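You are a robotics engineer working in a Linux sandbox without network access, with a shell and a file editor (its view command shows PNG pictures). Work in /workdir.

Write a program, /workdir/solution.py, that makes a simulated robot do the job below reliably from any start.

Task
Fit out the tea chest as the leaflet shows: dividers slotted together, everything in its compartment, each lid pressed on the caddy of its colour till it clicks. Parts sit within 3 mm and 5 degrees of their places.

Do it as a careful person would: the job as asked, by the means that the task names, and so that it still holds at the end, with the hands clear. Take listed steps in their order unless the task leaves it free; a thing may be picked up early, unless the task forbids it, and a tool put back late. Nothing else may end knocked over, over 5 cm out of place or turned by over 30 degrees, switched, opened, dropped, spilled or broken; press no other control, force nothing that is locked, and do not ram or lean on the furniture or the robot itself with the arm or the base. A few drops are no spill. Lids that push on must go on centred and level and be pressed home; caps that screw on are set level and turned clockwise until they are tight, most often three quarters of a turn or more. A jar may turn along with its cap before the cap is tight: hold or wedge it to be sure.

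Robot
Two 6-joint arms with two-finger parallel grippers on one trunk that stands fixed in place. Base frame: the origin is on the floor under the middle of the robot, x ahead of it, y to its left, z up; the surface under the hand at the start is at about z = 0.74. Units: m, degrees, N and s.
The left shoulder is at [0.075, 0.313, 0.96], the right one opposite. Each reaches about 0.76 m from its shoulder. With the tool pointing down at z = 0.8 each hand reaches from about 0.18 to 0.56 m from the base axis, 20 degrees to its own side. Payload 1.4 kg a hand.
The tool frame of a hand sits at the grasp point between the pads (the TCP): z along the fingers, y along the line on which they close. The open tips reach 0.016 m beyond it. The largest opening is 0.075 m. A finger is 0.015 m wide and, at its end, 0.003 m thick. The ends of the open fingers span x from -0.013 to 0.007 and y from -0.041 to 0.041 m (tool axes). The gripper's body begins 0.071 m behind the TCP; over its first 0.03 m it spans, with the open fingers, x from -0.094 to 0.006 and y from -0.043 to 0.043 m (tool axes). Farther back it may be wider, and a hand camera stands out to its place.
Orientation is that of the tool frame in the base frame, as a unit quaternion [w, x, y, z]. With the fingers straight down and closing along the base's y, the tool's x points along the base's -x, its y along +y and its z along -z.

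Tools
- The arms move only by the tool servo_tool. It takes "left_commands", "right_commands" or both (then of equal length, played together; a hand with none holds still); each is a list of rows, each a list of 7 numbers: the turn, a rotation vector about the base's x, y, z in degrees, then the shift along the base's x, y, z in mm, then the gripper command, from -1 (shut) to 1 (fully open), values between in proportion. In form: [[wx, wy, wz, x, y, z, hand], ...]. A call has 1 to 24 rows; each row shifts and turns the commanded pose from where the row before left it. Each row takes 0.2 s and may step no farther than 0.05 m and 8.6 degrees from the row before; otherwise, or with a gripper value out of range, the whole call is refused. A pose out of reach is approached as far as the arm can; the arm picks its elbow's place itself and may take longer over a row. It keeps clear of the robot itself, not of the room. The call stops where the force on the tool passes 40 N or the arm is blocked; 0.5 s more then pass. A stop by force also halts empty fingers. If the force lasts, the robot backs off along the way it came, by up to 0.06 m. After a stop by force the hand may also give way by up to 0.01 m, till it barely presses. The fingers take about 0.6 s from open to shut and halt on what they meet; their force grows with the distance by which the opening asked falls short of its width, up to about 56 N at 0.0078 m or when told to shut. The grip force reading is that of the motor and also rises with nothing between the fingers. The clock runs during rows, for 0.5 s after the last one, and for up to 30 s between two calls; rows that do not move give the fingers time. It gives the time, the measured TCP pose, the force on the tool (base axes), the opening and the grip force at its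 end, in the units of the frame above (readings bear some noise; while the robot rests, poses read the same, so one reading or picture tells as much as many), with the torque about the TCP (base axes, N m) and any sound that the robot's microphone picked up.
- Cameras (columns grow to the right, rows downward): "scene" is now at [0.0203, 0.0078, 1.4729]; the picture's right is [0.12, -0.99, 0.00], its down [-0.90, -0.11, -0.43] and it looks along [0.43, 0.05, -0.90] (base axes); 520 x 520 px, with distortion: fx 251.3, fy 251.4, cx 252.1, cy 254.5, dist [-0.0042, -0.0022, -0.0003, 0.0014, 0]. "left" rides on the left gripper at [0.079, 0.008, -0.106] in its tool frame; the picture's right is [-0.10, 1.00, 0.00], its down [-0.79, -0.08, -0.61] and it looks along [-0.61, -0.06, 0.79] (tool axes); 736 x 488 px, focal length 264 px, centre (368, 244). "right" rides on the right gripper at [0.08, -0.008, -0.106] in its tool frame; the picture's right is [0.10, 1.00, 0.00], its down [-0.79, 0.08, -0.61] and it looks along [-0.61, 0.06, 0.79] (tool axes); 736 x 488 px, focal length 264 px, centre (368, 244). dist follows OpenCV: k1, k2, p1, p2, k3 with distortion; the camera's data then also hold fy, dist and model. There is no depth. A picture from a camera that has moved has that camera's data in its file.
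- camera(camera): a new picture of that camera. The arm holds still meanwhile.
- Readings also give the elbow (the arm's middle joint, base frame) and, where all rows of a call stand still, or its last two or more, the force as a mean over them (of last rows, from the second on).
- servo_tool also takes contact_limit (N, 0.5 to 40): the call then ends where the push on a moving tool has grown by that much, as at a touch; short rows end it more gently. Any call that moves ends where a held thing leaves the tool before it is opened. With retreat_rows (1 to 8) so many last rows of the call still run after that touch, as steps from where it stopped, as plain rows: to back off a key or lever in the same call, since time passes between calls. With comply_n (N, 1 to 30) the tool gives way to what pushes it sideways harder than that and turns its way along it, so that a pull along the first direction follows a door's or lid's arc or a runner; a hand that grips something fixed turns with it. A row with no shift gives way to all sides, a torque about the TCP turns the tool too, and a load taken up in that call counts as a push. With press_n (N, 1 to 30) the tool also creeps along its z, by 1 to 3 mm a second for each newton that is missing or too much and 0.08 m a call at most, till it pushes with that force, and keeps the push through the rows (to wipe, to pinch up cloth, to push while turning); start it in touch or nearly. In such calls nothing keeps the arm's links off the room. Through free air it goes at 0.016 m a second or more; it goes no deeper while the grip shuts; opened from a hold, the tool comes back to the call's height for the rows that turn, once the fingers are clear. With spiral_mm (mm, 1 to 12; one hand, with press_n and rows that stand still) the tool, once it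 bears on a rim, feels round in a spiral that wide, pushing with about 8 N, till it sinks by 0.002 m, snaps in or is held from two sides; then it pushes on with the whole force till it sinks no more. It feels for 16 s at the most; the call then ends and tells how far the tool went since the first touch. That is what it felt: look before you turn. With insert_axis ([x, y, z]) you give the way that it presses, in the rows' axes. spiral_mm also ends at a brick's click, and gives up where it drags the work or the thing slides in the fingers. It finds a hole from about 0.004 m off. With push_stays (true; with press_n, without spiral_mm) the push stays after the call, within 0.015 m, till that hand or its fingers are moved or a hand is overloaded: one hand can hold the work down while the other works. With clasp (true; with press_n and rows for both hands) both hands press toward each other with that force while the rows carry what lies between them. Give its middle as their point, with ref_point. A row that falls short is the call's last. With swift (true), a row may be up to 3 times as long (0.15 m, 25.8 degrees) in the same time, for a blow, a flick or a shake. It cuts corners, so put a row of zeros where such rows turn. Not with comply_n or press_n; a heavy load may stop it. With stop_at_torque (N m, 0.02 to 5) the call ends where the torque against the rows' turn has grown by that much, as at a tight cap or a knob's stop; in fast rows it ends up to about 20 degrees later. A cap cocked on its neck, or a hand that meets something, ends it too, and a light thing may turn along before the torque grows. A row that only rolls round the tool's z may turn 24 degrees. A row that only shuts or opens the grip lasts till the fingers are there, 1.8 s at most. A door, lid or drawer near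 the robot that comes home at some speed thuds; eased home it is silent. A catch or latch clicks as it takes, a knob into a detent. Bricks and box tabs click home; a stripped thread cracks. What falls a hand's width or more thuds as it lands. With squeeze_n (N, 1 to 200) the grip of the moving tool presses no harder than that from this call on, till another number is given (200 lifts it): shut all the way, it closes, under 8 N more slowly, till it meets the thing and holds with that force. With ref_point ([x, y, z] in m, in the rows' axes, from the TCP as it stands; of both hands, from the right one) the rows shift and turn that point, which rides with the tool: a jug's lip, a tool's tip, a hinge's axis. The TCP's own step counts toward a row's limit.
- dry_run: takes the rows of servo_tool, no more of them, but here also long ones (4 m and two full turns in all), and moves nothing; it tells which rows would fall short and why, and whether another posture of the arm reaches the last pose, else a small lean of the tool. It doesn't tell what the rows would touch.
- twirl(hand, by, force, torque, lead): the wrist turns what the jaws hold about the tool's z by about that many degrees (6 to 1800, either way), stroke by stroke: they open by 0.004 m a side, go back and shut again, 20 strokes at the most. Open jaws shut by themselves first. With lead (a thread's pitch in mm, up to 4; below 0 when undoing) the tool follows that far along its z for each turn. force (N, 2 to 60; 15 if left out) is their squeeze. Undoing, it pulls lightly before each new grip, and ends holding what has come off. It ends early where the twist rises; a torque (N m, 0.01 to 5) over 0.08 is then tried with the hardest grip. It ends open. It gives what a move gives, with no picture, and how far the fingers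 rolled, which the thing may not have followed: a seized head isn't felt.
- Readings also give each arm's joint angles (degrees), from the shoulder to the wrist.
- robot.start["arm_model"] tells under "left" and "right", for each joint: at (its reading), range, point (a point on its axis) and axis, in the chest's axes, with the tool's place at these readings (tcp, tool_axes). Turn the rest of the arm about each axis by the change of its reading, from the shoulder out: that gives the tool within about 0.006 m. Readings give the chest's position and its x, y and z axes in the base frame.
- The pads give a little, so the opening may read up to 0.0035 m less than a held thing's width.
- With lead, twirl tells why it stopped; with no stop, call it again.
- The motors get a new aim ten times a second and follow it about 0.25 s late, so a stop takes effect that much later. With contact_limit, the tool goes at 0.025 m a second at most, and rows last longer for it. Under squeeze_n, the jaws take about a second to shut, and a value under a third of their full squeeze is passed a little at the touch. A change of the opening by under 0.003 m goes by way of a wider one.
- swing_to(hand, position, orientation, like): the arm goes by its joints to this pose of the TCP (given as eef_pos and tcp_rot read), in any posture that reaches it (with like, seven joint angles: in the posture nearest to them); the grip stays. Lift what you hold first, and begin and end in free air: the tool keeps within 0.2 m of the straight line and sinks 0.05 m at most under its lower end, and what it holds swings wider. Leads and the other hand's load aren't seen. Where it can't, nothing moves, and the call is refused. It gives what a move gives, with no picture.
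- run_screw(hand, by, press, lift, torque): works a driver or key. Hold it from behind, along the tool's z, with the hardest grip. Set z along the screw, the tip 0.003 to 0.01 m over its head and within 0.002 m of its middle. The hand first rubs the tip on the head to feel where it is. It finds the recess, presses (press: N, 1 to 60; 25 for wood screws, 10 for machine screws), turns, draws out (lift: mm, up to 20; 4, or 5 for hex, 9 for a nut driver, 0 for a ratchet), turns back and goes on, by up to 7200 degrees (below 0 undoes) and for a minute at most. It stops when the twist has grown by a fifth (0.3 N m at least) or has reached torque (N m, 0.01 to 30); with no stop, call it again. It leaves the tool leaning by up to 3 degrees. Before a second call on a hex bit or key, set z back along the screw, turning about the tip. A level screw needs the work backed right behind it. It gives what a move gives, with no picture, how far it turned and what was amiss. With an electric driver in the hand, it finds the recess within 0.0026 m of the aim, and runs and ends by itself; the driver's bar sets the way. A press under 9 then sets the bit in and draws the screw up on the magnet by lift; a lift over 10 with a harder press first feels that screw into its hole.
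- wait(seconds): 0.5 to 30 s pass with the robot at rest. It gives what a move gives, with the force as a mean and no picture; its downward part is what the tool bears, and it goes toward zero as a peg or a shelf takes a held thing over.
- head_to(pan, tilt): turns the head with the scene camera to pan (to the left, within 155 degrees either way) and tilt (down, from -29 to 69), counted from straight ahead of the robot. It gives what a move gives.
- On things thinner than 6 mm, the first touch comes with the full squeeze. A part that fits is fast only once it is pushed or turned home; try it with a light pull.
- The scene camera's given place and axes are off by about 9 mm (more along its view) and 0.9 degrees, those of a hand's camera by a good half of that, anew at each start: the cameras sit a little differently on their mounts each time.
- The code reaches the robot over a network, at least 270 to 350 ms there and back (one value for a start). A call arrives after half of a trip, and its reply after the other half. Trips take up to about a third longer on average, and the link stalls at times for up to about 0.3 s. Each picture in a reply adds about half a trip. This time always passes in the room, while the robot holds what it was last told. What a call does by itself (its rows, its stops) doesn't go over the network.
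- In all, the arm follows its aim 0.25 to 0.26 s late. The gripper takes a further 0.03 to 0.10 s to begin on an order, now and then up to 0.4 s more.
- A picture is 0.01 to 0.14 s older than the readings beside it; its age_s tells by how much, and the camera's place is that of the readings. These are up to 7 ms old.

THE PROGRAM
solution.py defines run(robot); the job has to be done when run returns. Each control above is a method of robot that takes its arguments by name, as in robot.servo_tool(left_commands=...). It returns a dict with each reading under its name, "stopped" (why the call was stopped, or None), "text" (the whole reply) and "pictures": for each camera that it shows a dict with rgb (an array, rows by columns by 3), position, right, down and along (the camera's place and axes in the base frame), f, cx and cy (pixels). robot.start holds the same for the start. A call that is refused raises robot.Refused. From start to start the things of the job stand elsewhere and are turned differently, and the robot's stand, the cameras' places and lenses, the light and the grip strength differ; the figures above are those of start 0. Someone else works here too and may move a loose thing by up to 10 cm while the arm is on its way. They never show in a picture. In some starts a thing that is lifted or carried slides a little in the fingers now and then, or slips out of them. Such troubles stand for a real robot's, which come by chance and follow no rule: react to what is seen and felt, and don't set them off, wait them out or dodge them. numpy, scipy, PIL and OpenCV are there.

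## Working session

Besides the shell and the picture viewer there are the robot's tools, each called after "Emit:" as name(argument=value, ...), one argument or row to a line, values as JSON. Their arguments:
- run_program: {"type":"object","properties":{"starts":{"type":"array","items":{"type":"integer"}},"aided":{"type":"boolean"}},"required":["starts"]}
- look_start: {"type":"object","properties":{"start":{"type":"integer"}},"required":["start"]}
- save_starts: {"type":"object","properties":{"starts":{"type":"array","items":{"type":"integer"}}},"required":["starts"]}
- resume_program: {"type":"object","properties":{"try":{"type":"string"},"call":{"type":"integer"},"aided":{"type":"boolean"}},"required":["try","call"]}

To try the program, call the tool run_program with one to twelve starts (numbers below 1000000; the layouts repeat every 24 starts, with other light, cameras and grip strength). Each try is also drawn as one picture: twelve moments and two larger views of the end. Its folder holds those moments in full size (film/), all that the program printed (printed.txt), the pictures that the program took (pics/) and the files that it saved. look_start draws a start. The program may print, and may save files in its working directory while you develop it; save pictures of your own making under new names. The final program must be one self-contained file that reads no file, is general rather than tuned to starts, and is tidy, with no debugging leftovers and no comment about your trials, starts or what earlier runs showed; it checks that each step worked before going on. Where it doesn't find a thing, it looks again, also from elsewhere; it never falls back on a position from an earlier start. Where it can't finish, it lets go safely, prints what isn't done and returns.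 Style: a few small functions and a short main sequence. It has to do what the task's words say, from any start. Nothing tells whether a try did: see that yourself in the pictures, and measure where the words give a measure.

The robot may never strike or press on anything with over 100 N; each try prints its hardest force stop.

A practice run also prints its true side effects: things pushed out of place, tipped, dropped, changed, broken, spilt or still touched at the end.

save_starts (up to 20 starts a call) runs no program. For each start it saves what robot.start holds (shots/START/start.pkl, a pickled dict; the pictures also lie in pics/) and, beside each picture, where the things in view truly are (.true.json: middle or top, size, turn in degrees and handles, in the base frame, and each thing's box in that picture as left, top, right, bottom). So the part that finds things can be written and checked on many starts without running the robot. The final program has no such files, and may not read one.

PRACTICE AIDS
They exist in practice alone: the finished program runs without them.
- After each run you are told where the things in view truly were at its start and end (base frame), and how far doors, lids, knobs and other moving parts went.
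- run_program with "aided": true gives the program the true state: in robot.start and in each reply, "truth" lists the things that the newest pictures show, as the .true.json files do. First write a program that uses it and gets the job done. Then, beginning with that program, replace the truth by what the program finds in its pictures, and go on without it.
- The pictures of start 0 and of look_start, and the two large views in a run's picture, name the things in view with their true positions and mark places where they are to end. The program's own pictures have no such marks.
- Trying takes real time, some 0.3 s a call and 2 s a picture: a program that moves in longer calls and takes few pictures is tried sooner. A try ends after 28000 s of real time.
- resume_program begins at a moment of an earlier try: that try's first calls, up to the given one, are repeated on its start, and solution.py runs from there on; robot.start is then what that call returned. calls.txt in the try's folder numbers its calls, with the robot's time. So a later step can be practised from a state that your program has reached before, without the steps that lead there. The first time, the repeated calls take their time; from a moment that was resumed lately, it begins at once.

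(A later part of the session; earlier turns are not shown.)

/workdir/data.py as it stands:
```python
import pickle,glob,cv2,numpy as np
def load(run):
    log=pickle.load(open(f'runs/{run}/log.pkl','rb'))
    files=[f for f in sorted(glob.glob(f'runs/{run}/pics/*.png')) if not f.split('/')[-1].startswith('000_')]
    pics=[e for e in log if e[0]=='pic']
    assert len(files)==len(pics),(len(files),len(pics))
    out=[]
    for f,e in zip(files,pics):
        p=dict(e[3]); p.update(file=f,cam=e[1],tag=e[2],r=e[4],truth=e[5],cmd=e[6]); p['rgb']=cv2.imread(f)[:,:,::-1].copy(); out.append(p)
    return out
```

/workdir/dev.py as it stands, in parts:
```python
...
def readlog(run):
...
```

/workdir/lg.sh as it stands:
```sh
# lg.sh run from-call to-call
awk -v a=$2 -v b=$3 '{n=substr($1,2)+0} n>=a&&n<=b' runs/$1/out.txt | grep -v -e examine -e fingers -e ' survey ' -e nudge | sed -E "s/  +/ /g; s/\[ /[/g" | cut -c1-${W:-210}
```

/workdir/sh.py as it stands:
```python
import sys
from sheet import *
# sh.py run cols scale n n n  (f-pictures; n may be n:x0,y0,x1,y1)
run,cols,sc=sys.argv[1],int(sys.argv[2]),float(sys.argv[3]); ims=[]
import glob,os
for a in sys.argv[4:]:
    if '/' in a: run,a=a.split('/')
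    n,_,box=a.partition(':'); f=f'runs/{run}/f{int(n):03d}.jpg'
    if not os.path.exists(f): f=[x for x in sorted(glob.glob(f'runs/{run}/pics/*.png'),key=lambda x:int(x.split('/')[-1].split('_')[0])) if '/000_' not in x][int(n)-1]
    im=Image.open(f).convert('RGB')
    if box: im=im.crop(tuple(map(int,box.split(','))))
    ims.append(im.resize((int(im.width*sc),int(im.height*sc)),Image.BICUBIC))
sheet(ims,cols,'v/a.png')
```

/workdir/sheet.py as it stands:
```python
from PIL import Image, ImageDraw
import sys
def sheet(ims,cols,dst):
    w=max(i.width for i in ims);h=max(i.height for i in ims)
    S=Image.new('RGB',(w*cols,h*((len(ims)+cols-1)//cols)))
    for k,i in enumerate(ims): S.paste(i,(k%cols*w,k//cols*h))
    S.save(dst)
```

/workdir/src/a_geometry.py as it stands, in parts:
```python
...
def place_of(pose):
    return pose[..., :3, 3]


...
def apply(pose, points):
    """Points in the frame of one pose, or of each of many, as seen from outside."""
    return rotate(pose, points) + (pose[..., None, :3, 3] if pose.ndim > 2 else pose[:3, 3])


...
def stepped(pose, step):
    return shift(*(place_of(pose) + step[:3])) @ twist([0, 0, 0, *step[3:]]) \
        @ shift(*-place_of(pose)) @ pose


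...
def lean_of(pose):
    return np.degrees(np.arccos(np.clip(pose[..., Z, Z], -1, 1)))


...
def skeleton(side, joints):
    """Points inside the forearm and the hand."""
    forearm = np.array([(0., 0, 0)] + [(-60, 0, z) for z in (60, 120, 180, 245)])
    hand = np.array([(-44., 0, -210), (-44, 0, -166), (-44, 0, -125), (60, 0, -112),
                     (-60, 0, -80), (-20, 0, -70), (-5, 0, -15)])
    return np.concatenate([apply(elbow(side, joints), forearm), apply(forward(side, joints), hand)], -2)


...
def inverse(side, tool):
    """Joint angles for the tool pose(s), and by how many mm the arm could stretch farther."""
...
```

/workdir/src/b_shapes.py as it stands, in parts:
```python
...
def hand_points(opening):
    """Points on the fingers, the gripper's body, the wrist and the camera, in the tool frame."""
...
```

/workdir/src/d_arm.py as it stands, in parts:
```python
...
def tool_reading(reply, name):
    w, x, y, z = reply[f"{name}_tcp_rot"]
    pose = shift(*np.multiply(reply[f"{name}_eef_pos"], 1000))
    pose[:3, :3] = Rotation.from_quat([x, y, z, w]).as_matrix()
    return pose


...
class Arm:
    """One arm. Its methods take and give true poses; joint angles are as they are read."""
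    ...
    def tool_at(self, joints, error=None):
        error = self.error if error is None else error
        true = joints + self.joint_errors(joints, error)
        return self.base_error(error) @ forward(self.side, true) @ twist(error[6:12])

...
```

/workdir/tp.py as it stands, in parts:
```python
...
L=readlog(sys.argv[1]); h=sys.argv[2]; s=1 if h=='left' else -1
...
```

```bash
cd /workdir; python3 sh.py 021_start70 3 .68 153 156 163 167 173 175 181 184 185; W=150 sh lg.sh 021_start70 636 665 | grep -v -e TRUTH -e FINAL
```

```text
[636 p181 t1188] move left 22 miss [-2.77 -0.82 2.16 0.33 -0.38 -0.06] F [-0.9, -2.1, -3.3]
[636 p181 t1188] PLAN [('white jar', 'left', 12.9), ('white jar', 'right', inf), ('white jar', 'left', 3.6), ('white jar', 'right', 3.9)]
[637 p181 t1192] move left 13 miss [1.23 -0.34 2.05 -0.49 0.2 -0.37] F [-0.9, 0.0, 0.3]
[638 p182 t1192] sight white jar [-12.78 -3.19 1.72 -0.02 0.37 2.95] q 0.64 1.00 shown 1.00 [0.38 0.35 0.53 0.24 0.23 2.73]
[638 p182 t1192] take white jar left 3.47 tilt 14.70 15.00 at [361.63 171.34 739.06 -0.23 0.33 -2.07]
[639 p182 t1196] move left 8 miss [-1.07 0.24 -2.47 0.14 0.12 0.1 ] F [-0.4, 0.2, 1.3]
[640 p183 t1196] sight white jar [-0.91 -0.39 0.89 0.35 -0.06 0.75] q 0.72 0.99 shown 1.00 [0.38 0.33 0.43 0.23 0.22 3.64]
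[641 p183 t1198] move left 3 miss [0.39 -0.13 -0.12 0.01 -0.14 -0.13] F [1.3, -0.2, 0.5]
[642 p183 t1200] gripped white jar 40.00 [0.18 -0.18 -0.64 0.21 -0.14 0.02]
[642 p183 t1200] destination True [458.98 27.05 748.21 0.15 0.26 -40.1 ] tilt 14.83 margin 33.03
[643 p183 t1204] move left 12 miss [0.55 -1.97 -0.73 -0. 0.32 0.3 ] F [2.1, -0.8, 0.3]
[644 p184 t1204] chest left [-1.24 -0.22 0.75 0.29 0.4 -0.04] q 0.88 shown 0.40 [0.34 0.33 0.37 0.15 0.17 0.12]
[644 p184 t1204] load white jar [0.04 -0.12 1.05 -0.11 -0.18 0.02] q 0.72 0.77 shown 1.00 [0.36 0.33 0.44 0.24 0.23 0.59]
[645 p184 t1206] move left 4 miss [1.89 0.59 2.14 -0.4 -0.5 0.02] F [0.6, -0.1, 1.9]
[646 p185 t1206] chest left [1.19 0.93 -0.09 0.1 0.28 -0.03] q 0.84 shown 0.36 [0.34 0.33 0.35 0.14 0.15 0.12]
[646 p185 t1206] load white jar [-0.22 -0.11 0.5 -0.07 -0.05 -0.01] q 0.68 0.67 shown 1.00 [0.37 0.33 0.44 0.25 0.23 0.59]
[652 p185 t1213] SETBACK something holds the left hand up
[654 p185 t1216] move left 4 miss [-4.96 2.91 -17.84 1.09 1.8 -0.01] F [1.2, 1.0, -2.9]
[654 p185 t1216] destination True [458.87 27.8 747.96 -0. 0.3 -38.6 ] tilt 14.62 margin 32.64
[655 p185 t1218] move left 3 miss [0.11 1.06 2.65 -0.04 -0.16 -0.28] F [0.2, -0.4, -2.2]
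[656 p186 t1218] chest left [-0.02 0.39 1.19 0.27 0.31 0.22] q 0.88 shown 0.42 [0.35 0.33 0.37 0.15 0.16 0.12]
[656 p186 t1218] load white jar [0.26 -0.06 -0.4 0.03 0.06 -0.02] q 0.68 0.76 shown 1.00 [0.36 0.33 0.43 0.24 0.22 0.59]
[657 p186 t1220] move left 4 miss [-0.69 -0.54 2.18 -0.01 -0.14 -0.03] F [0.8, 0.0, 1.0]
[658 p187 t1220] chest left [0.03 -2.19 -0.54 -0.04 0.01 -0.51] q 0.78 shown 0.39 [0.33 0.32 0.33 0.13 0.15 0.11]
[658 p187 t1220] load white jar [-0.31 -0.19 0.37 -0.1 0.21 0. ] q 0.70 0.65 shown 1.00 [0.36 0.33 0.43 0.24 0.23 0.59]
[664 p187 t1227] SETBACK something holds the left hand up
```

View /workdir/v/a.png

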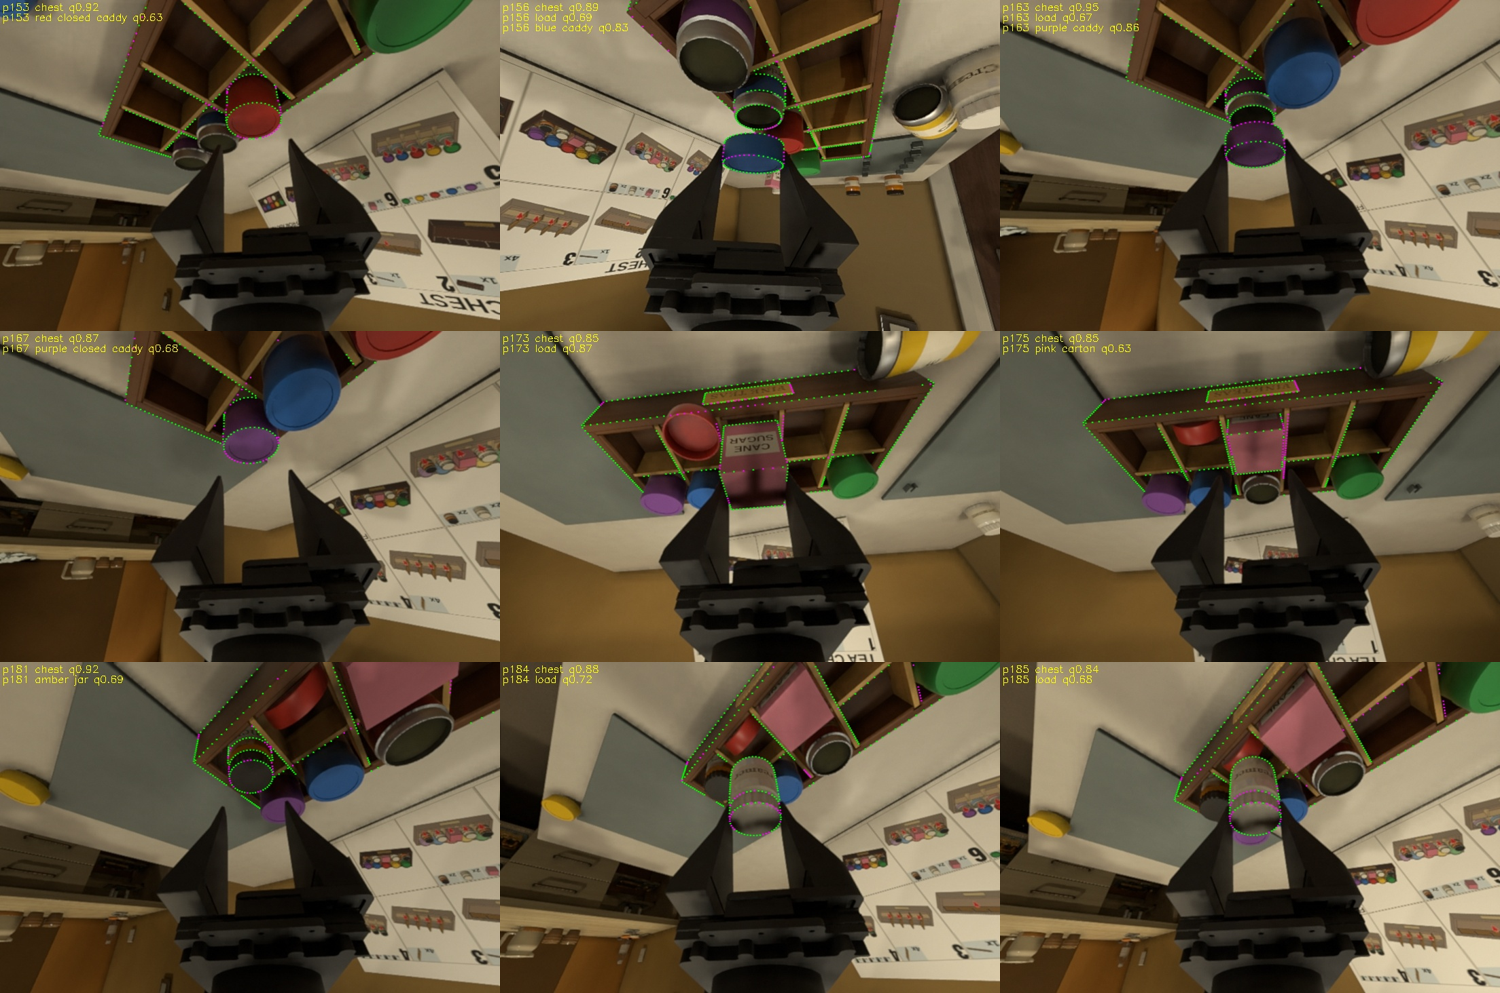

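```bash
cd /workdir; python3 sh.py 021_start70 3 2 150:260,100,500,290 151:260,100,500,290 153:260,80,500,270 163:496,0,736,190 171:260,80,500,270 172:200,60,440,250; W=150 sh lg.sh 021_start70 568 600 | grep -v -e TRUTH -e FINAL; W=150 sh lg.sh 021_start70 478 493 | grep -v -e TRUTH -e FINAL; grep -n 'heard' runs/021_start70/out.txt | cut -c1-100
```

```text
[569 p166 t1065] move left 3 miss [3.14 -1.53 5.1 -0.27 -0.63 -0. ] F [2.1, -0.9, -0.5]
[570 p167 t1065] chest left [1.96 -0.2 -0.37 -0.87 0.84 -0.5 ] q 0.87 shown 0.20 [0.4 0.38 0.45 0.16 0.33 0.2 ]
[570 p167 t1065] standing purple closed caddy [26.82 -110.98 7.6 0.04 0.03 -48.12] q 0.68 0.80 shown 0.48
[570 p167 t1065] DONE purple closed caddy at y = -112 mm 1 1.61
[570 p167 t1065] PLAN [('yellow caddy', 'left', inf), ('yellow caddy', 'right', inf)]
[570 p167 t1065] SETBACK the yellow caddy is out of reach
[570 p167 t1065] FAILED yellow caddy at y = 56 mm 12 False
[571 p167 t1074] move left 22 miss [0.26 -0.75 1.59 0.3 -0.73 -0.09] F [0.5, -2.3, 0.3]
[571 p167 t1074] PLAN [('pink carton', 'left', 12.3), ('pink carton', 'right', inf)]
[572 p167 t1079] move left 18 miss [0.37 -1.11 4.74 -0.36 -0.49 -0.43] F [0.3, -0.1, 1.1]
[573 p168 t1079] sight pink carton [-0.16 -0.64 -0.54 -0.23 0.06 0.46] q 0.91 0.99 shown 0.76 [0.39 0.33 0.34 0.23 0.26 0.34]
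[573 p168 t1079] take pink carton left 12.27 tilt 53.47 60.00 at [665.19 416.54 744.59 4.25 9.21 43.24]
[574 p168 t1081] move left 2 miss [0.74 -0.11 -3.16 0.16 0.54 0.12] F [-1.5, -0.1, 0.0]
[575 p169 t1081] sight pink carton [1.74 -0.03 0.26 -0.34 0.24 -0.39] q 0.87 0.96 shown 0.73 [0.37 0.36 0.34 0.22 0.26 0.56]
[576 p169 t1084] move left 4 miss [-2.13 1.25 -0.69 0.04 0.32 0.16] F [-0.5, -0.5, 0.5]
[579 p169 t1088] gripped pink carton 46.50 [0.46 0.14 -1.75 -0.18 0.03 -0.08]
[579 p169 t1088] destination False [346.57 2.48 740. -0. -0. -60. ] tilt 59.87 margin 28.74
[580 p169 t1093] TEXT heard: pop
[581 p169 t1095] move left 27 miss [-3.55 2.17 -5.72 0.79 1.34 -0.36] F [-0.2, 0.7, 2.0]
[583 p169 t1098] lean left miss [1.68 -0.78 2.16 -0.52 -0.56 0.11] F [-1.0, 1.5, 0.6] [0.03, 0.08, 0.0]
[585 p169 t1102] move left 8 miss [5.53 -3.8 7.14 -1.17 -1.33 0.12] F [-4.8, 2.2, -0.6]
[585 p169 t1102] PLAN [('pink carton', 'left', 4.0), ('pink carton', 'right', 8.1)]
[586 p169 t1106] move left 10 miss [-0.91 1.58 -2.24 0.23 0.06 -0.01] F [0.5, -0.5, 0.9]
[587 p170 t1106] sight pink carton [-0.9 1.4 -0.98 0.05 -0.23 0.07] q 0.97 0.91 shown 1.00 [0.35 0.33 0.41 0.21 0.2 0.27]
[587 p170 t1106] take pink carton left 3.95 tilt 15.07 15.00 at [347.89 2.61 739.02 0.16 -0.18 -59.93]
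[588 p170 t1108] move left 2 miss [-1.5 0.36 -0.25 0.17 0.29 -0.16] F [-0.6, -0.9, 1.0]
[589 p171 t1108] sight pink carton [0.08 -0.24 0.11 -0.12 0.04 0.05] q 0.93 0.95 shown 1.00 [0.35 0.33 0.38 0.2 0.19 0.26]
[590 p171 t1110] move left 4 miss [1.06 0.7 1.52 -0.23 -0.32 0.34] F [-0.6, -0.5, 0.8]
[591 p171 t1112] gripped pink carton 46.10 [1.13 0.95 0.96 -0.08 -0.28 0.36]
[591 p171 t1112] destination True [495.99 129.24 748.04 -0.87 0.85 -1.17] tilt 14.39 margin 34.90
[592 p171 t1116] move left 15 miss [0.94 0.71 -2.96 0.17 0.56 0.09] F [-0.8, 0.2, 0.1]
[593 p172 t1116] chest left [9.59 10.54 -0.92 -0.67 0.51 1.24] q 0.25 shown 0.60 [0.38 0.33 0.41 0.15 0.23 0.13]
[593 p172 t1116] chest left [-37.47 9.56 -0.99 -0.4 0.2 1.3 ] q 0.55 shown 0.68 [0.34 0.32 0.34 0.13 0.17 0.11]
[593 p172 t1116] chest left [-36.25 -45.98 -0.25 0.33 0.04 1.67] q 0.69 shown 0.73 [0.33 0.32 0.33 0.11 0.15 0.11]
[593 p172 t1116] load pink carton [-0.46 0.02 0.51 0.48 0.34 -0.06] q 0.84 0.97 shown 0.92 [0.34 0.32 0.37 0.23 0.21 0.24]
[594 p172 t1119] move left 7 miss [-1.66 -0.35 -1.41 -0.1 -0.07 -0.38] F [3.0, -0.5, -1.0]
[595 p173 t1119] chest left [0.03 -0.89 -0.24 0.22 0.04 -0.03] q 0.85 shown 0.64 [0.32 0.32 0.32 0.11 0.13 0.1 ]
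[595 p173 t1119] load pink carton [0.19 0.04 -0.16 0.29 -0.15 -0.13] q 0.87 0.88 shown 0.92 [0.35 0.33 0.38 0.25 0.23 0.27]
[599 p173 t1125] lean left miss [0.93 1.05 2.61 -0.09 -0.34 0.12] F [-0.6, 0.1, 0.5] [0.01, 0.03, 0.0]
[600 p173 t1127] move left 2 miss [0.34 1.68 1.78 0.02 -0.34 0.15] F [-1.2, -0.4, 0.2]
[478 p147 t918] sight red lid [0.33 -4.72 0.53 0.15 0.1 0.84] q 0.96 1.00 shown 1.00 [0.37 0.42 0.53 0.31 0.33 2.2 ]
[478 p147 t918] take red lid left 6.43 tilt 24.83 25.00 at [448.71 -101.13 747.18 0.1 0.14 5.89]
[479 p147 t920] move left 5 miss [0.04 4.54 -1.24 0.16 0.35 -0.15] F [-4.0, 3.8, 0.5]
[480 p148 t920] sight red lid [0.25 -1.21 -0.79 0.02 -0.23 0.55] q 0.91 1.00 shown 1.00 [0.44 0.33 0.41 0.29 0.28 3.83]
[483 p148 t924] move left 3 miss [-1.1 0.41 -0.11 0.07 0.25 0.32] F [1.2, -2.3, 2.2]
[484 p148 t926] gripped red lid 47.40 [-0.93 0.19 -0.32 0.05 0.26 0.41]
[484 p148 t926] destination True [550.68 130.64 797.54 0.31 -0.18 -39.04] tilt 24.84 margin 41.93
[485 p148 t930] move left 14 miss [-1.13 2.08 -3.14 0.12 0.15 0.27] F [2.5, -0.7, -0.4]
[486 p149 t930] chest left [-2.58 -2. -0.17 0.1 -0.25 -0.1 ] q 0.90 shown 0.52 [0.33 0.33 0.34 0.12 0.13 0.11]
[486 p149 t930] load red lid [-0.02 -0.11 -1.12 0.13 1.5 -0.05] q 0.63 0.72 shown 1.00 [0.4 0.33 0.5 0.39 0.29 0.57]
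[486 p149 t930] standing red caddy [30.88 0.02 8.07 0. 0.02 -20.76] q 0.75 0.48 shown 0.52
[487 p149 t932] move left 2 miss [0.47 -2.06 4.92 0.26 -0.12 -0.25] F [-2.5, 1.4, 0.2]
[488 p150 t932] chest left [-0.1 -0.15 -0.77 0.1 -0.25 0.04] q 0.92 shown 0.49 [0.34 0.34 0.34 0.12 0.15 0.11]
[488 p150 t932] load red lid [0.15 -0.13 -0.16 0. -0.08 0.01] q 0.63 0.68 shown 1.00 [0.41 0.33 0.51 0.4 0.29 0.57]
[493 p150 t939] lean left miss [-0.55 -0.02 -0.45 0.07 0.07 -0.25] F [0.0, 0.2, 3.3] [0.02, 0.06, 0.01]
[493 p150 t939] on caddy [1.8 1.43 0.55 0.01 0.09 -0.25]
840:[461 p143 t889] TEXT heard: snap
903:[494 p150 t941] TEXT heard: snap
968:[527 p157 t996] TEXT heard: snap
1032:[561 p164 t1056] TEXT heard: snap
1073:[580 p169 t1093] TEXT heard: pop
1542:[891 p232 t1631] TEXT heard: snap
```

View /workdir/v/a.png

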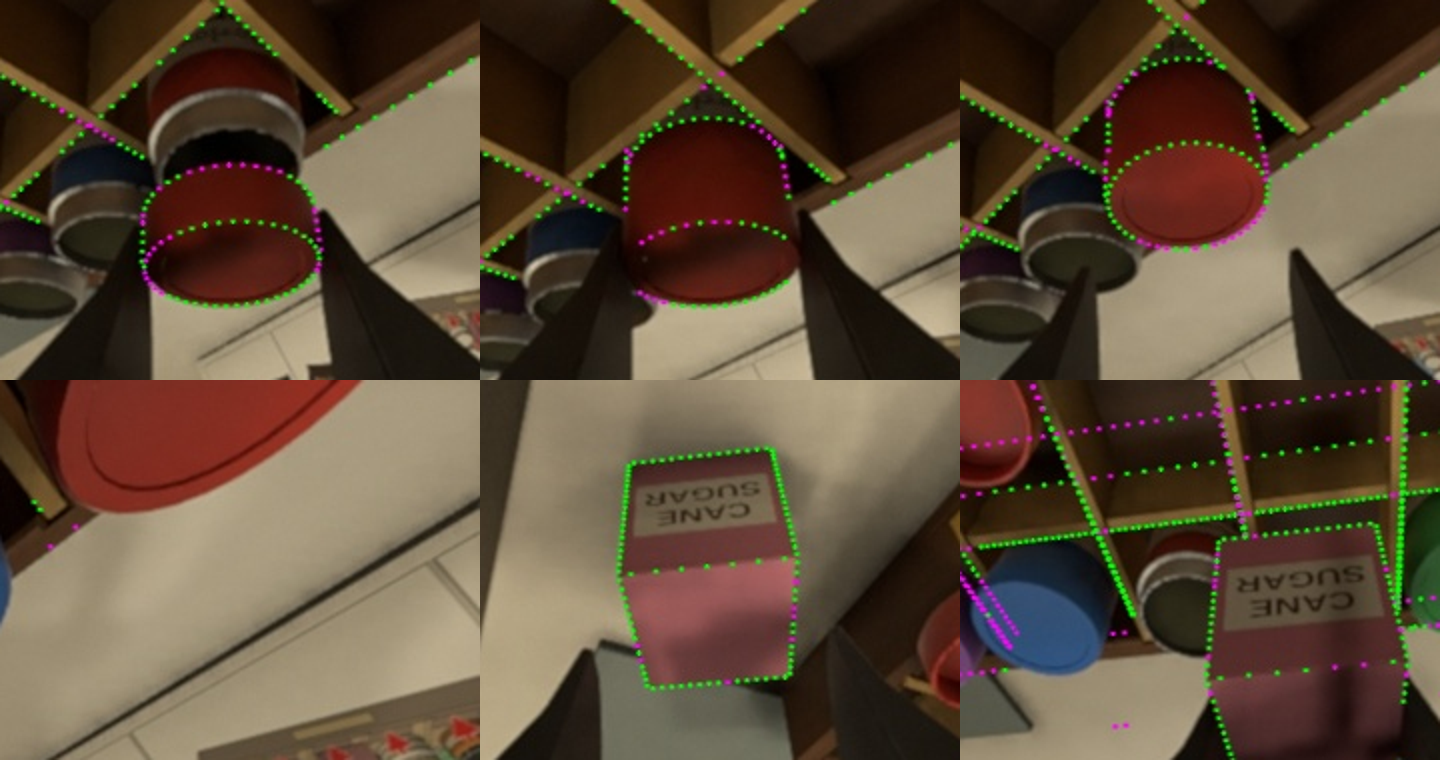

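```bash
cd /workdir; cat tp.py; grep -e ' error ' runs/021_start70/out.txt; sed -n '578,584p' runs/021_start70/calls.txt | cut -c1-200; cat > path.py <<'E'
# path.py run arm from to : commanded path of the calls, in true poses
from dev import *
run,name,a,b=sys.argv[1],sys.argv[2],int(sys.argv[3]),int(sys.argv[4]); L=readlog(run)
class R: start=L[0][2]
arm=Arm(R,name,1 if name=='left' else -1)
arm.error=np.array(re.findall(r'error %s \[(.*?)\]'%name,open(f'runs/{run}/out.txt').read())[-1].split(),float)
cmd=tool_reading(L[0][2],name)
for k in range(1,b+1):
    n,kw,r=L[k]
    if n!='servo_tool': continue
    for i,row in enumerate(kw.get(name+'_commands') or []):
        cmd=stepped(cmd,np.array(row[3:6]+row[:3]))
        if k>=a:
            q=inverse(arm.side,cmd)[0]; T=arm.tool_at(q); P=hand_points(47); W=apply(T,P); j=W[:,2].argmin(); S=skeleton(arm.side,q)
            print(k,i,place_of(T).round(),'tilt %.0f'%(180-lean_of(T)),'q',q.round(),'low %.0f'%(W[j,2]-740),P[j].round(),'skel',S[3:7,2].round()-740)
    if r['stopped']: cmd=tool_reading(r,name)
    if k>=a: q=inverse(arm.side,tool_reading(r,name))[0]; print('  ->',r['clock'],place_of(arm.tool_at(q)).round(),q.round(1))
E
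python3 path.py 021_start70 left 579 581
```

```text
from dev import *
def tool(r,h):
    w,x,y,z=r[h+'_tcp_rot']; P=shift(*np.multiply(r[h+'_eef_pos'],1000)); P[:3,:3]=Rotation.from_quat([x,y,z,w]).as_matrix(); return P
L=readlog(sys.argv[1]); h=sys.argv[2]; s=1 if h=='left' else -1
M=inv(tool(L[0][2],h))@campose(L[0][2]['pictures'][h])
for a,b in zip(map(int,sys.argv[3::2]),map(int,sys.argv[4::2])):
  for i in range(a,b):
    n,k,r=L[i]
    if n=='camera':
        if k['camera']!=h: continue
        p=r['pictures'][h]; T=campose(p)@inv(M); print(i,'   cam',place_of(T),inverse(s,T)[0],'age',p['age_s'])
    else:
        T=tool(r,h); q,sl=inverse(s,T); rows=np.array(k.get(h+'_commands',[[0]*7])); print(i,'servo ',place_of(T),q,'slack %.1f'%sl,r[h+'_force'],len(rows),'cmd',rows[:,3:6].sum(0),'t',r['clock'])
  print()
[15 p7 t30] error left [-0.   -0.6  -0.24 -5.49  0.55 -3.65  0.06  0.21 -0.28 -0.19 -0.2   0.   -0.02  0.    1.73  0.03 -0.22  0.  ] [-0.09 -4.55 -4.24] [537.54 138.51 740.     0.     0.     0.48]
[28 p13 t59] error right [-0.29  0.04 -0.03  2.91  0.44  0.02  0.12  0.45 -0.02  0.03 -0.01 -0.01 15.82  0.7  -1.18 -0.11 -0.72 -0.  ] [ 3.58 -3.97  0.66] [519.12 131.04 740.     0.     0.    -0.31]
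578 1086.3 s servo_tool
579 1088.2 s servo_tool
580 1093.9 s servo_tool
581 1095.7 s servo_tool
582 1096.7 s servo_tool
583 1098.7 s servo_tool
584 1100.2 s servo_tool
579 0 [689. 421. 796.] tilt 53 q [ -4.  71.  47.  24. 123.  25.] low 38 [  7. -26.  16.] skel [274. 244. 214. 185.]
579 1 [689. 421. 796.] tilt 53 q [ -4.  71.  47.  24. 123.  25.] low 38 [  7. -26.  16.] skel [274. 244. 214. 185.]
  -> 1088.2 [687. 420. 799.] [ -3.8  70.   48.5  23.5 123.3  25.8]
580 0 [691. 422. 827.] tilt 53 q [ -4.  68.  45.  27. 123.  25.] low 68 [ 94. -22. -98.] skel [299. 273. 244. 215.]
580 1 [691. 422. 850.] tilt 53 q [ -4.  67.  43.  31. 123.  25.] low 91 [ 94. -22. -98.] skel [318. 296. 267. 238.]
580 2 [691. 422. 873.] tilt 53 q [ -4.  66.  39.  36. 123.  25.] low 115 [ 94. -22. -98.] skel [336. 319. 290. 261.]
580 3 [690. 422. 896.] tilt 53 q [ -4.  66.  34.  41. 123.  25.] low 138 [ 94. -22. -98.] skel [354. 342. 313. 284.]
580 4 [690. 422. 896.] tilt 53 q [ -4.  66.  34.  41. 123.  25.] low 138 [ 94. -22. -98.] skel [354. 342. 313. 284.]
580 5 [694. 385. 894.] tilt 52 q [ -1.  63.  41.  37. 119.  23.] low 136 [  7. -26.  16.] skel [357. 341. 313. 284.]
580 6 [693. 352. 895.] tilt 52 q [  1.  59.  47.  33. 116.  22.] low 137 [  7. -26.  16.] skel [361. 342. 316. 286.]
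580 7 [689. 319. 896.] tilt 51 q [  3.  56.  54.  29. 113.  20.] low 138 [  7. -26.  16.] skel [365. 343. 318. 287.]
580 8 [683. 286. 896.] tilt 51 q [  6.  52.  60.  26. 110.  18.] low 139 [  7. -26.  16.] skel [368. 343. 319. 288.]
580 9 [673. 254. 897.] tilt 51 q [  8.  49.  66.  22. 107.  16.] low 140 [  7. -26.  16.] skel [371. 343. 320. 289.]
580 10 [659. 223. 897.] tilt 51 q [ 11.  46.  72.  18. 104.  14.] low 141 [  7. -26.  16.] skel [373. 343. 320. 289.]
580 11 [644. 193. 897.] tilt 51 q [ 13.  42.  78.  15. 101.  12.] low 141 [  7. -26.  16.] skel [375. 341. 319. 289.]
580 12 [625. 165. 897.] tilt 51 q [15. 39. 84. 11. 97. 10.] low 142 [  7. -26.  16.] skel [376. 340. 318. 288.]
580 13 [604. 138. 897.] tilt 52 q [18. 36. 90.  8. 94.  8.] low 142 [  7. -26.  16.] skel [376. 338. 317. 286.]
580 14 [580. 114. 897.] tilt 52 q [20. 33. 96.  4. 91.  6.] low 141 [ 7. 26. 16.] skel [376. 335. 314. 284.]
580 15 [554.  91. 896.] tilt 53 q [ 22.  29. 103.   0.  88.   4.] low 139 [ 94.  22. -98.] skel [375. 332. 312. 282.]
580 16 [526.  71. 895.] tilt 54 q [ 25.  26. 109.  -3.  85.   2.] low 136 [ 94.  22. -98.] skel [374. 328. 308. 279.]
580 17 [497.  54. 894.] tilt 55 q [ 27.  23. 115.  -7.  82.  -0.] low 132 [ 94.  22. -98.] skel [372. 324. 304. 276.]
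580 18 [466.  39. 893.] tilt 56 q [ 30.  19. 121. -10.  79.  -2.] low 128 [ 94.  22. -98.] skel [370. 320. 300. 272.]
580 19 [433.  27. 891.] tilt 58 q [ 32.  16. 127. -14.  75.  -4.] low 124 [ 94.  22. -98.] skel [366. 315. 295. 268.]
580 20 [400.  18. 889.] tilt 59 q [ 34.  13. 133. -17.  72.  -6.] low 119 [ 94.  22. -98.] skel [363. 309. 289. 263.]
580 21 [365.  12. 887.] tilt 60 q [ 37.   9. 139. -21.  69.  -8.] low 113 [ 94.  22. -98.] skel [358. 303. 283. 258.]
580 22 [365.  12. 887.] tilt 60 q [ 37.   9. 139. -21.  69.  -8.] low 113 [ 94.  22. -98.] skel [358. 303. 283. 258.]
580 23 [365.  13. 865.] tilt 60 q [ 37.  13. 140. -26.  69.  -8.] low 93 [ 94.  22. -98.] skel [342. 283. 263. 238.]
  -> 1093.9 [359.  14. 863.] [ 37.1  12.9 140.5 -23.9  69.5  -8. ]
581 0 [365.  13. 848.] tilt 60 q [ 37.  17. 141. -30.  69.  -8.] low 76 [ 94.  22. -98.] skel [327. 267. 246. 221.]
581 1 [365.  13. 831.] tilt 60 q [ 37.  21. 142. -35.  69.  -8.] low 60 [ 94.  22. -98.] skel [312. 250. 230. 204.]
581 2 [365.  13. 815.] tilt 60 q [ 37.  25. 143. -39.  69.  -8.] low 43 [ 94.  22. -98.] skel [297. 234. 213. 188.]
581 3 [365.  13. 815.] tilt 60 q [ 37.  25. 143. -39.  69.  -8.] low 43 [ 94.  22. -98.] skel [297. 234. 213. 188.]
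  -> 1095.7 [360.  14. 814.] [ 37.1  24.  142.9 -37.7  69.8  -7.9]
```

```bash
cd /workdir; W=150 sh lg.sh 021_start91 405 470 | grep -v -e TRUTH -e FINAL -e ' chest '; python3 sh.py 021_start91 4 1.5 128:240,60,500,300 129:240,60,500,300 130:240,60,500,300 131:240,60,500,300 132:240,60,500,300 133:240,60,500,300 021_start87/234:240,60,500,300 235:240,60,500,300 021_start80/151:240,60,500,300 152:240,60,500,300 154:240,60,500,300 156:240,60,500,300
```

```text
[407 p125 t714] release [-1.74 0.09 2.69 0.04 0.41 0. ]
[409 p125 t718] move right 4 miss [2.97 1.82 6. 0.48 -0.69 -0.06] F [0.5, -1.0, -1.0]
[410 p126 t718] standing green closed caddy [27.97 111.53 7.76 -0.03 0.08 46.5 ] q 0.83 0.85 shown 0.50
[410 p126 t718] DONE green closed caddy at y = 112 mm 2 0.53
[410 p126 t718] PLAN [('yellow lid', 'left', 12.0), ('yellow lid', 'right', 5.3)]
[411 p126 t722] move right 11 miss [-1.28 -1.64 -2.45 -0.21 -0.05 0.02] F [2.4, 1.2, 0.6]
[412 p127 t722] sight yellow lid [-0.89 -0.42 1.13 -0.44 0.28 1.05] q 1.00 0.66 shown 1.00 [0.43 0.34 0.5 0.35 0.29 1.73]
[412 p127 t722] take yellow lid right 5.20 tilt 29.40 30.00 at [414.16 -197.51 739.51 -0.19 0.57 3.66]
[413 p127 t725] move right 6 miss [0.89 -0.62 0.73 -0.1 -0.26 0.04] F [0.0, 0.7, 1.2]
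[414 p128 t725] sight yellow lid [-0.66 0.92 0.1 -0.12 -0.14 0.09] q 0.96 0.71 shown 1.00 [0.43 0.33 0.38 0.28 0.24 3.73]
[415 p128 t728] move right 3 miss [0.66 0.78 0.06 0.17 0.01 -0.18] F [-0.8, -1.0, 1.7]
[416 p128 t729] gripped yellow lid 47.10 [0.22 0.34 -0.59 0.04 0.1 -0.18]
[416 p128 t729] destination True [588.67 -62.04 796.56 0.59 0.12 42.97] tilt 30.03 margin 39.79
[417 p128 t733] move right 14 miss [-1.47 1.9 4.11 0.02 -0.05 0.08] F [-3.4, -1.7, 0.0]
[418 p129 t733] load yellow lid [0.03 0.16 0.67 0.14 -1.6 -0.08] q 0.88 0.76 shown 1.00 [0.37 0.33 0.43 0.39 0.26 0.55]
[418 p129 t733] standing yellow caddy [30.12 59.09 8.01 -0. 0.01 44.64] q 0.92 0.88 shown 0.61
[419 p129 t736] move right 2 miss [0.3 -0.1 -2.03 -0.09 0.36 0.08] F [-7.1, -3.2, 0.2]
[420 p130 t736] load yellow lid [0.6 -0.05 -1.43 -0.03 1.89 0.01] q 0.81 0.78 shown 1.00 [0.38 0.33 0.45 0.4 0.25 0.55]
[425 p130 t743] lean right miss [1.88 0.89 9.61 0.43 -0.76 -0.17] F [2.3, 0.9, 3.6] [-0.19, 0.19, -0.04]
[425 p130 t743] on caddy [5.94 0.19 10.65 -0.2 -0.85 -0.16]
[426 p130 t745] press 6 miss [1.62 1.1 5.14 0.61 -0.56 -0.06] F [-4.2, -1.3, 10.9] False
[426 p130 t745] pressed [5.87 0.57 6.18 0.06 -0.83 -0.05]
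[427 p130 t748] press 12 miss [1.48 2.04 -0.75 0.87 -0.34 -0.09] F [-0.2, 0.8, 17.8] False
[427 p130 t748] pressed [6.41 1.39 0.28 0.4 -0.84 -0.08]
[428 p130 t750] press 17 miss [-2.64 2.53 -7.45 1.21 0.72 -0.15] F [-2.9, -1.7, 23.8] False
[428 p130 t750] pressed [3.55 4.81 -6.47 1.38 -0.29 -0.14]
[429 p130 t752] TEXT stopped in row 6 (right hand): the arm was blocked; the commanded pose is now the measured one
[429 p130 t752] SETBACK the yellow lid has not clicked
[431 p130 t755] move right 4 miss [-6.14 -3.15 -13.75 -0.99 2.31 0.11] F [-1.1, -0.3, 0.2]
[431 p130 t755] destination True [588.62 -61.25 795.1 0.63 0.1 57.23] tilt 30.42 margin 30.21
[432 p130 t758] move right 5 miss [2.2 -2.59 -1.9 -0.36 -0.18 -0.34] F [1.6, 1.0, 0.5]
[433 p131 t758] load yellow lid [-4.79 -0.05 -3.59 -0.18 10.83 0.12] q 0.34 0.45 shown 0.92 [0.5 0.34 0.61 0.48 0.36 0.55]
[433 p131 t758] load yellow lid [-2.1 -0.12 0.91 -1.34 23.61 1.17] q 0.91 0.84 shown 0.84 [0.44 0.35 0.59 0.68 0.73 0.78]
[433 p131 t758] standing yellow caddy [26.79 59.17 7.79 0.01 0.01 45.14] q 0.85 0.84 shown 0.55
[434 p131 t761] move right 4 miss [0.43 0.93 -0.39 -0.11 0.05 0.09] F [5.0, 2.6, -0.4]
[435 p132 t761] load yellow lid [0.05 -0.15 0.17 -0.9 0.42 1.23] q 0.93 0.75 shown 0.82 [0.45 0.34 0.57 0.51 0.76 0.41]
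[442 p132 t770] lean right miss [4.21 1.76 8.64 0.49 -1.37 0.22] F [-3.2, -0.3, 2.4] [-0.08, 0.12, -0.08]
[442 p132 t770] on caddy [6.16 -0.02 9.79 -0.88 -1.15 0.24]
[443 p132 t773] press 6 miss [3.15 3.33 4.95 1.01 -1.31 0.65] F [-1.5, -1.0, 11.1] False
[443 p132 t773] pressed [6.99 1.84 6.13 -0.55 -1.55 0.67]
[444 p132 t775] press 12 miss [0.76 4.72 -0.43 1.49 -0.87 1.12] F [-0.2, -0.3, 18.0] False
[444 p132 t775] pressed [6.88 4.79 0.75 0.08 -1.72 1.14]
[445 p132 t778] TEXT stopped in row 8 (right hand): the arm was blocked; the commanded pose is now the measured one
[445 p132 t778] SETBACK the yellow lid has not clicked
[447 p132 t781] move right 5 miss [-6.05 -4.01 -12.26 -1.49 2.99 -0.57] F [0.0, -0.6, -1.0]
[447 p132 t781] destination True [587.06 -61.46 796.06 0.63 -0.21 63.54] tilt 54.74 margin 47.08
[448 p132 t784] move right 3 miss [2.17 1.68 3.49 0.24 -0.65 -0.27] F [-1.8, 0.2, 0.8]
[449 p133 t784] load yellow lid [-0.4 -0.14 -0.03 -0.79 5.34 1.22] q 0.91 0.76 shown 0.86 [0.41 0.34 0.51 0.52 0.2 0.38]
[449 p133 t784] SETBACK the right hand has no way to put the yellow lid down
[449 p133 t784] SETBACK the right hand has no way to put the yellow lid down
[449 p133 t784] SETBACK the right hand has no way to put the yellow lid down
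[449 p133 t784] SETBACK the right hand has no way to put the yellow lid down
[449 p133 t784] SETBACK the right hand has no way to put the yellow lid down
[449 p133 t784] SETBACK the right hand has no way to put the yellow lid down
[449 p133 t784] SETBACK the right hand has no way to put the yellow lid down
[449 p133 t784] FAILED yellow lid at y = 56 mm 10 False
[450 p133 t796] move right 15 miss [-1.98 -0.32 -0.52 0.08 0.46 -0.09] F [-0.8, -0.4, 1.2]
[451 p133 t798] lean right miss [2.99 0.44 2.03 0.17 -0.85 -0.1 ] F [-1.5, 0.1, 3.0] [0.06, 0.01, -0.02]
[453 p133 t803] move right 12 miss [0.03 -2.23 -1.56 -0.29 -0.21 -0.07] F [0.6, 0.0, -2.5]
[454 p133 t807] move right 15 miss [-0.71 2.25 -0.28 0.22 0.09 0.21] F [1.3, 0.2, -1.5]
[454 p133 t807] PLAN [('red lid', 'left', inf), ('red lid', 'right', 4.6)]
[455 p133 t812] move right 10 miss [0.36 0.13 -2.39 0.06 0.2 -0.25] F [-0.4, -1.2, 1.3]
[456 p134 t812] sight red lid [-1.08 -0.59 3.96 0.25 0.49 0.86] q 0.97 0.84 shown 1.00 [0.42 0.33 0.52 0.35 0.3 1.89]
[456 p134 t812] take red lid right 4.48 tilt 24.46 25.00 at [350.84 -353.77 740.47 -0. 0.55 -7.97]
[457 p134 t814] move right 6 miss [-0.04 -0.64 1.59 0.11 -0.26 -0.18] F [-0.2, 0.7, 1.9]
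[458 p135 t814] sight red lid [-0.28 -0.17 0.08 -0.1 -0.09 0.31] q 0.91 0.94 shown 1.00 [0.42 0.33 0.4 0.3 0.25 3.75]
[459 p135 t817] move right 4 miss [-0.23 -0.16 0.28 -0.19 0.24 0.31] F [-0.1, 0.4, 0.1]
[460 p135 t819] gripped red lid 47.20 [-0.53 0.25 0.15 -0.45 0.16 0.27]
[460 p135 t819] destination True [586.27 -119.75 795.57 0.46 0.03 48.05] tilt 25.11 margin 38.41
[461 p135 t823] move right 17 miss [-0.15 0.63 0.27 0.41 -0.12 -0.21] F [-5.1, -1.7, -0.5]
[462 p136 t823] load red lid [0.18 0.23 0.87 0.34 -1.54 -0.15] q 0.82 0.95 shown 1.00 [0.38 0.33 0.46 0.38 0.28 0.57]
[462 p136 t823] standing red caddy [28.29 0.52 7.89 0.01 -0.01 45.34] q 0.92 0.61 shown 0.47
[463 p136 t826] move right 2 miss [0.59 -2.04 -0.35 0.03 0.17 0.1 ] F [-15.7, -4.8, -0.3]
[464 p137 t826] load red lid [-0.01 0.28 0.08 0.29 -0.09 -0.13] q 0.82 0.94 shown 1.00 [0.38 0.33 0.46 0.38 0.28 0.57]
[467 p137 t831] lean right miss [0.99 1.18 -0.97 -0.16 -0.13 -0.13] F [4.8, 1.5, 2.8] [0.01, 0.04, 0.01]
[467 p137 t831] on caddy [2.11 0.09 0.03 -0.2 0.04 -0.13]
[468 p137 t833] press 6 miss [-0.52 1.34 -4.87 -0.26 0.1 -0.26] F [1.4, -0.4, 8.8] False
[468 p137 t833] pressed [1.14 1.36 -3.88 -0.1 0.26 -0.26]
[469 p137 t836] TEXT heard: snap
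[469 p137 t836] press 12 miss [-1.89 1.88 -9.13 -0.1 0.57 -0.12] F [-2.5, -1.6, 14.9] True
[469 p137 t836] pressed [0.56 2.92 -8.15 0.36 0.45 -0.12]
[470 p137 t838] press 2 miss [-0.4 1.4 -3.13 -0.31 0.2 -0.03] F [-4.8, -0.9, 2.0] True
```

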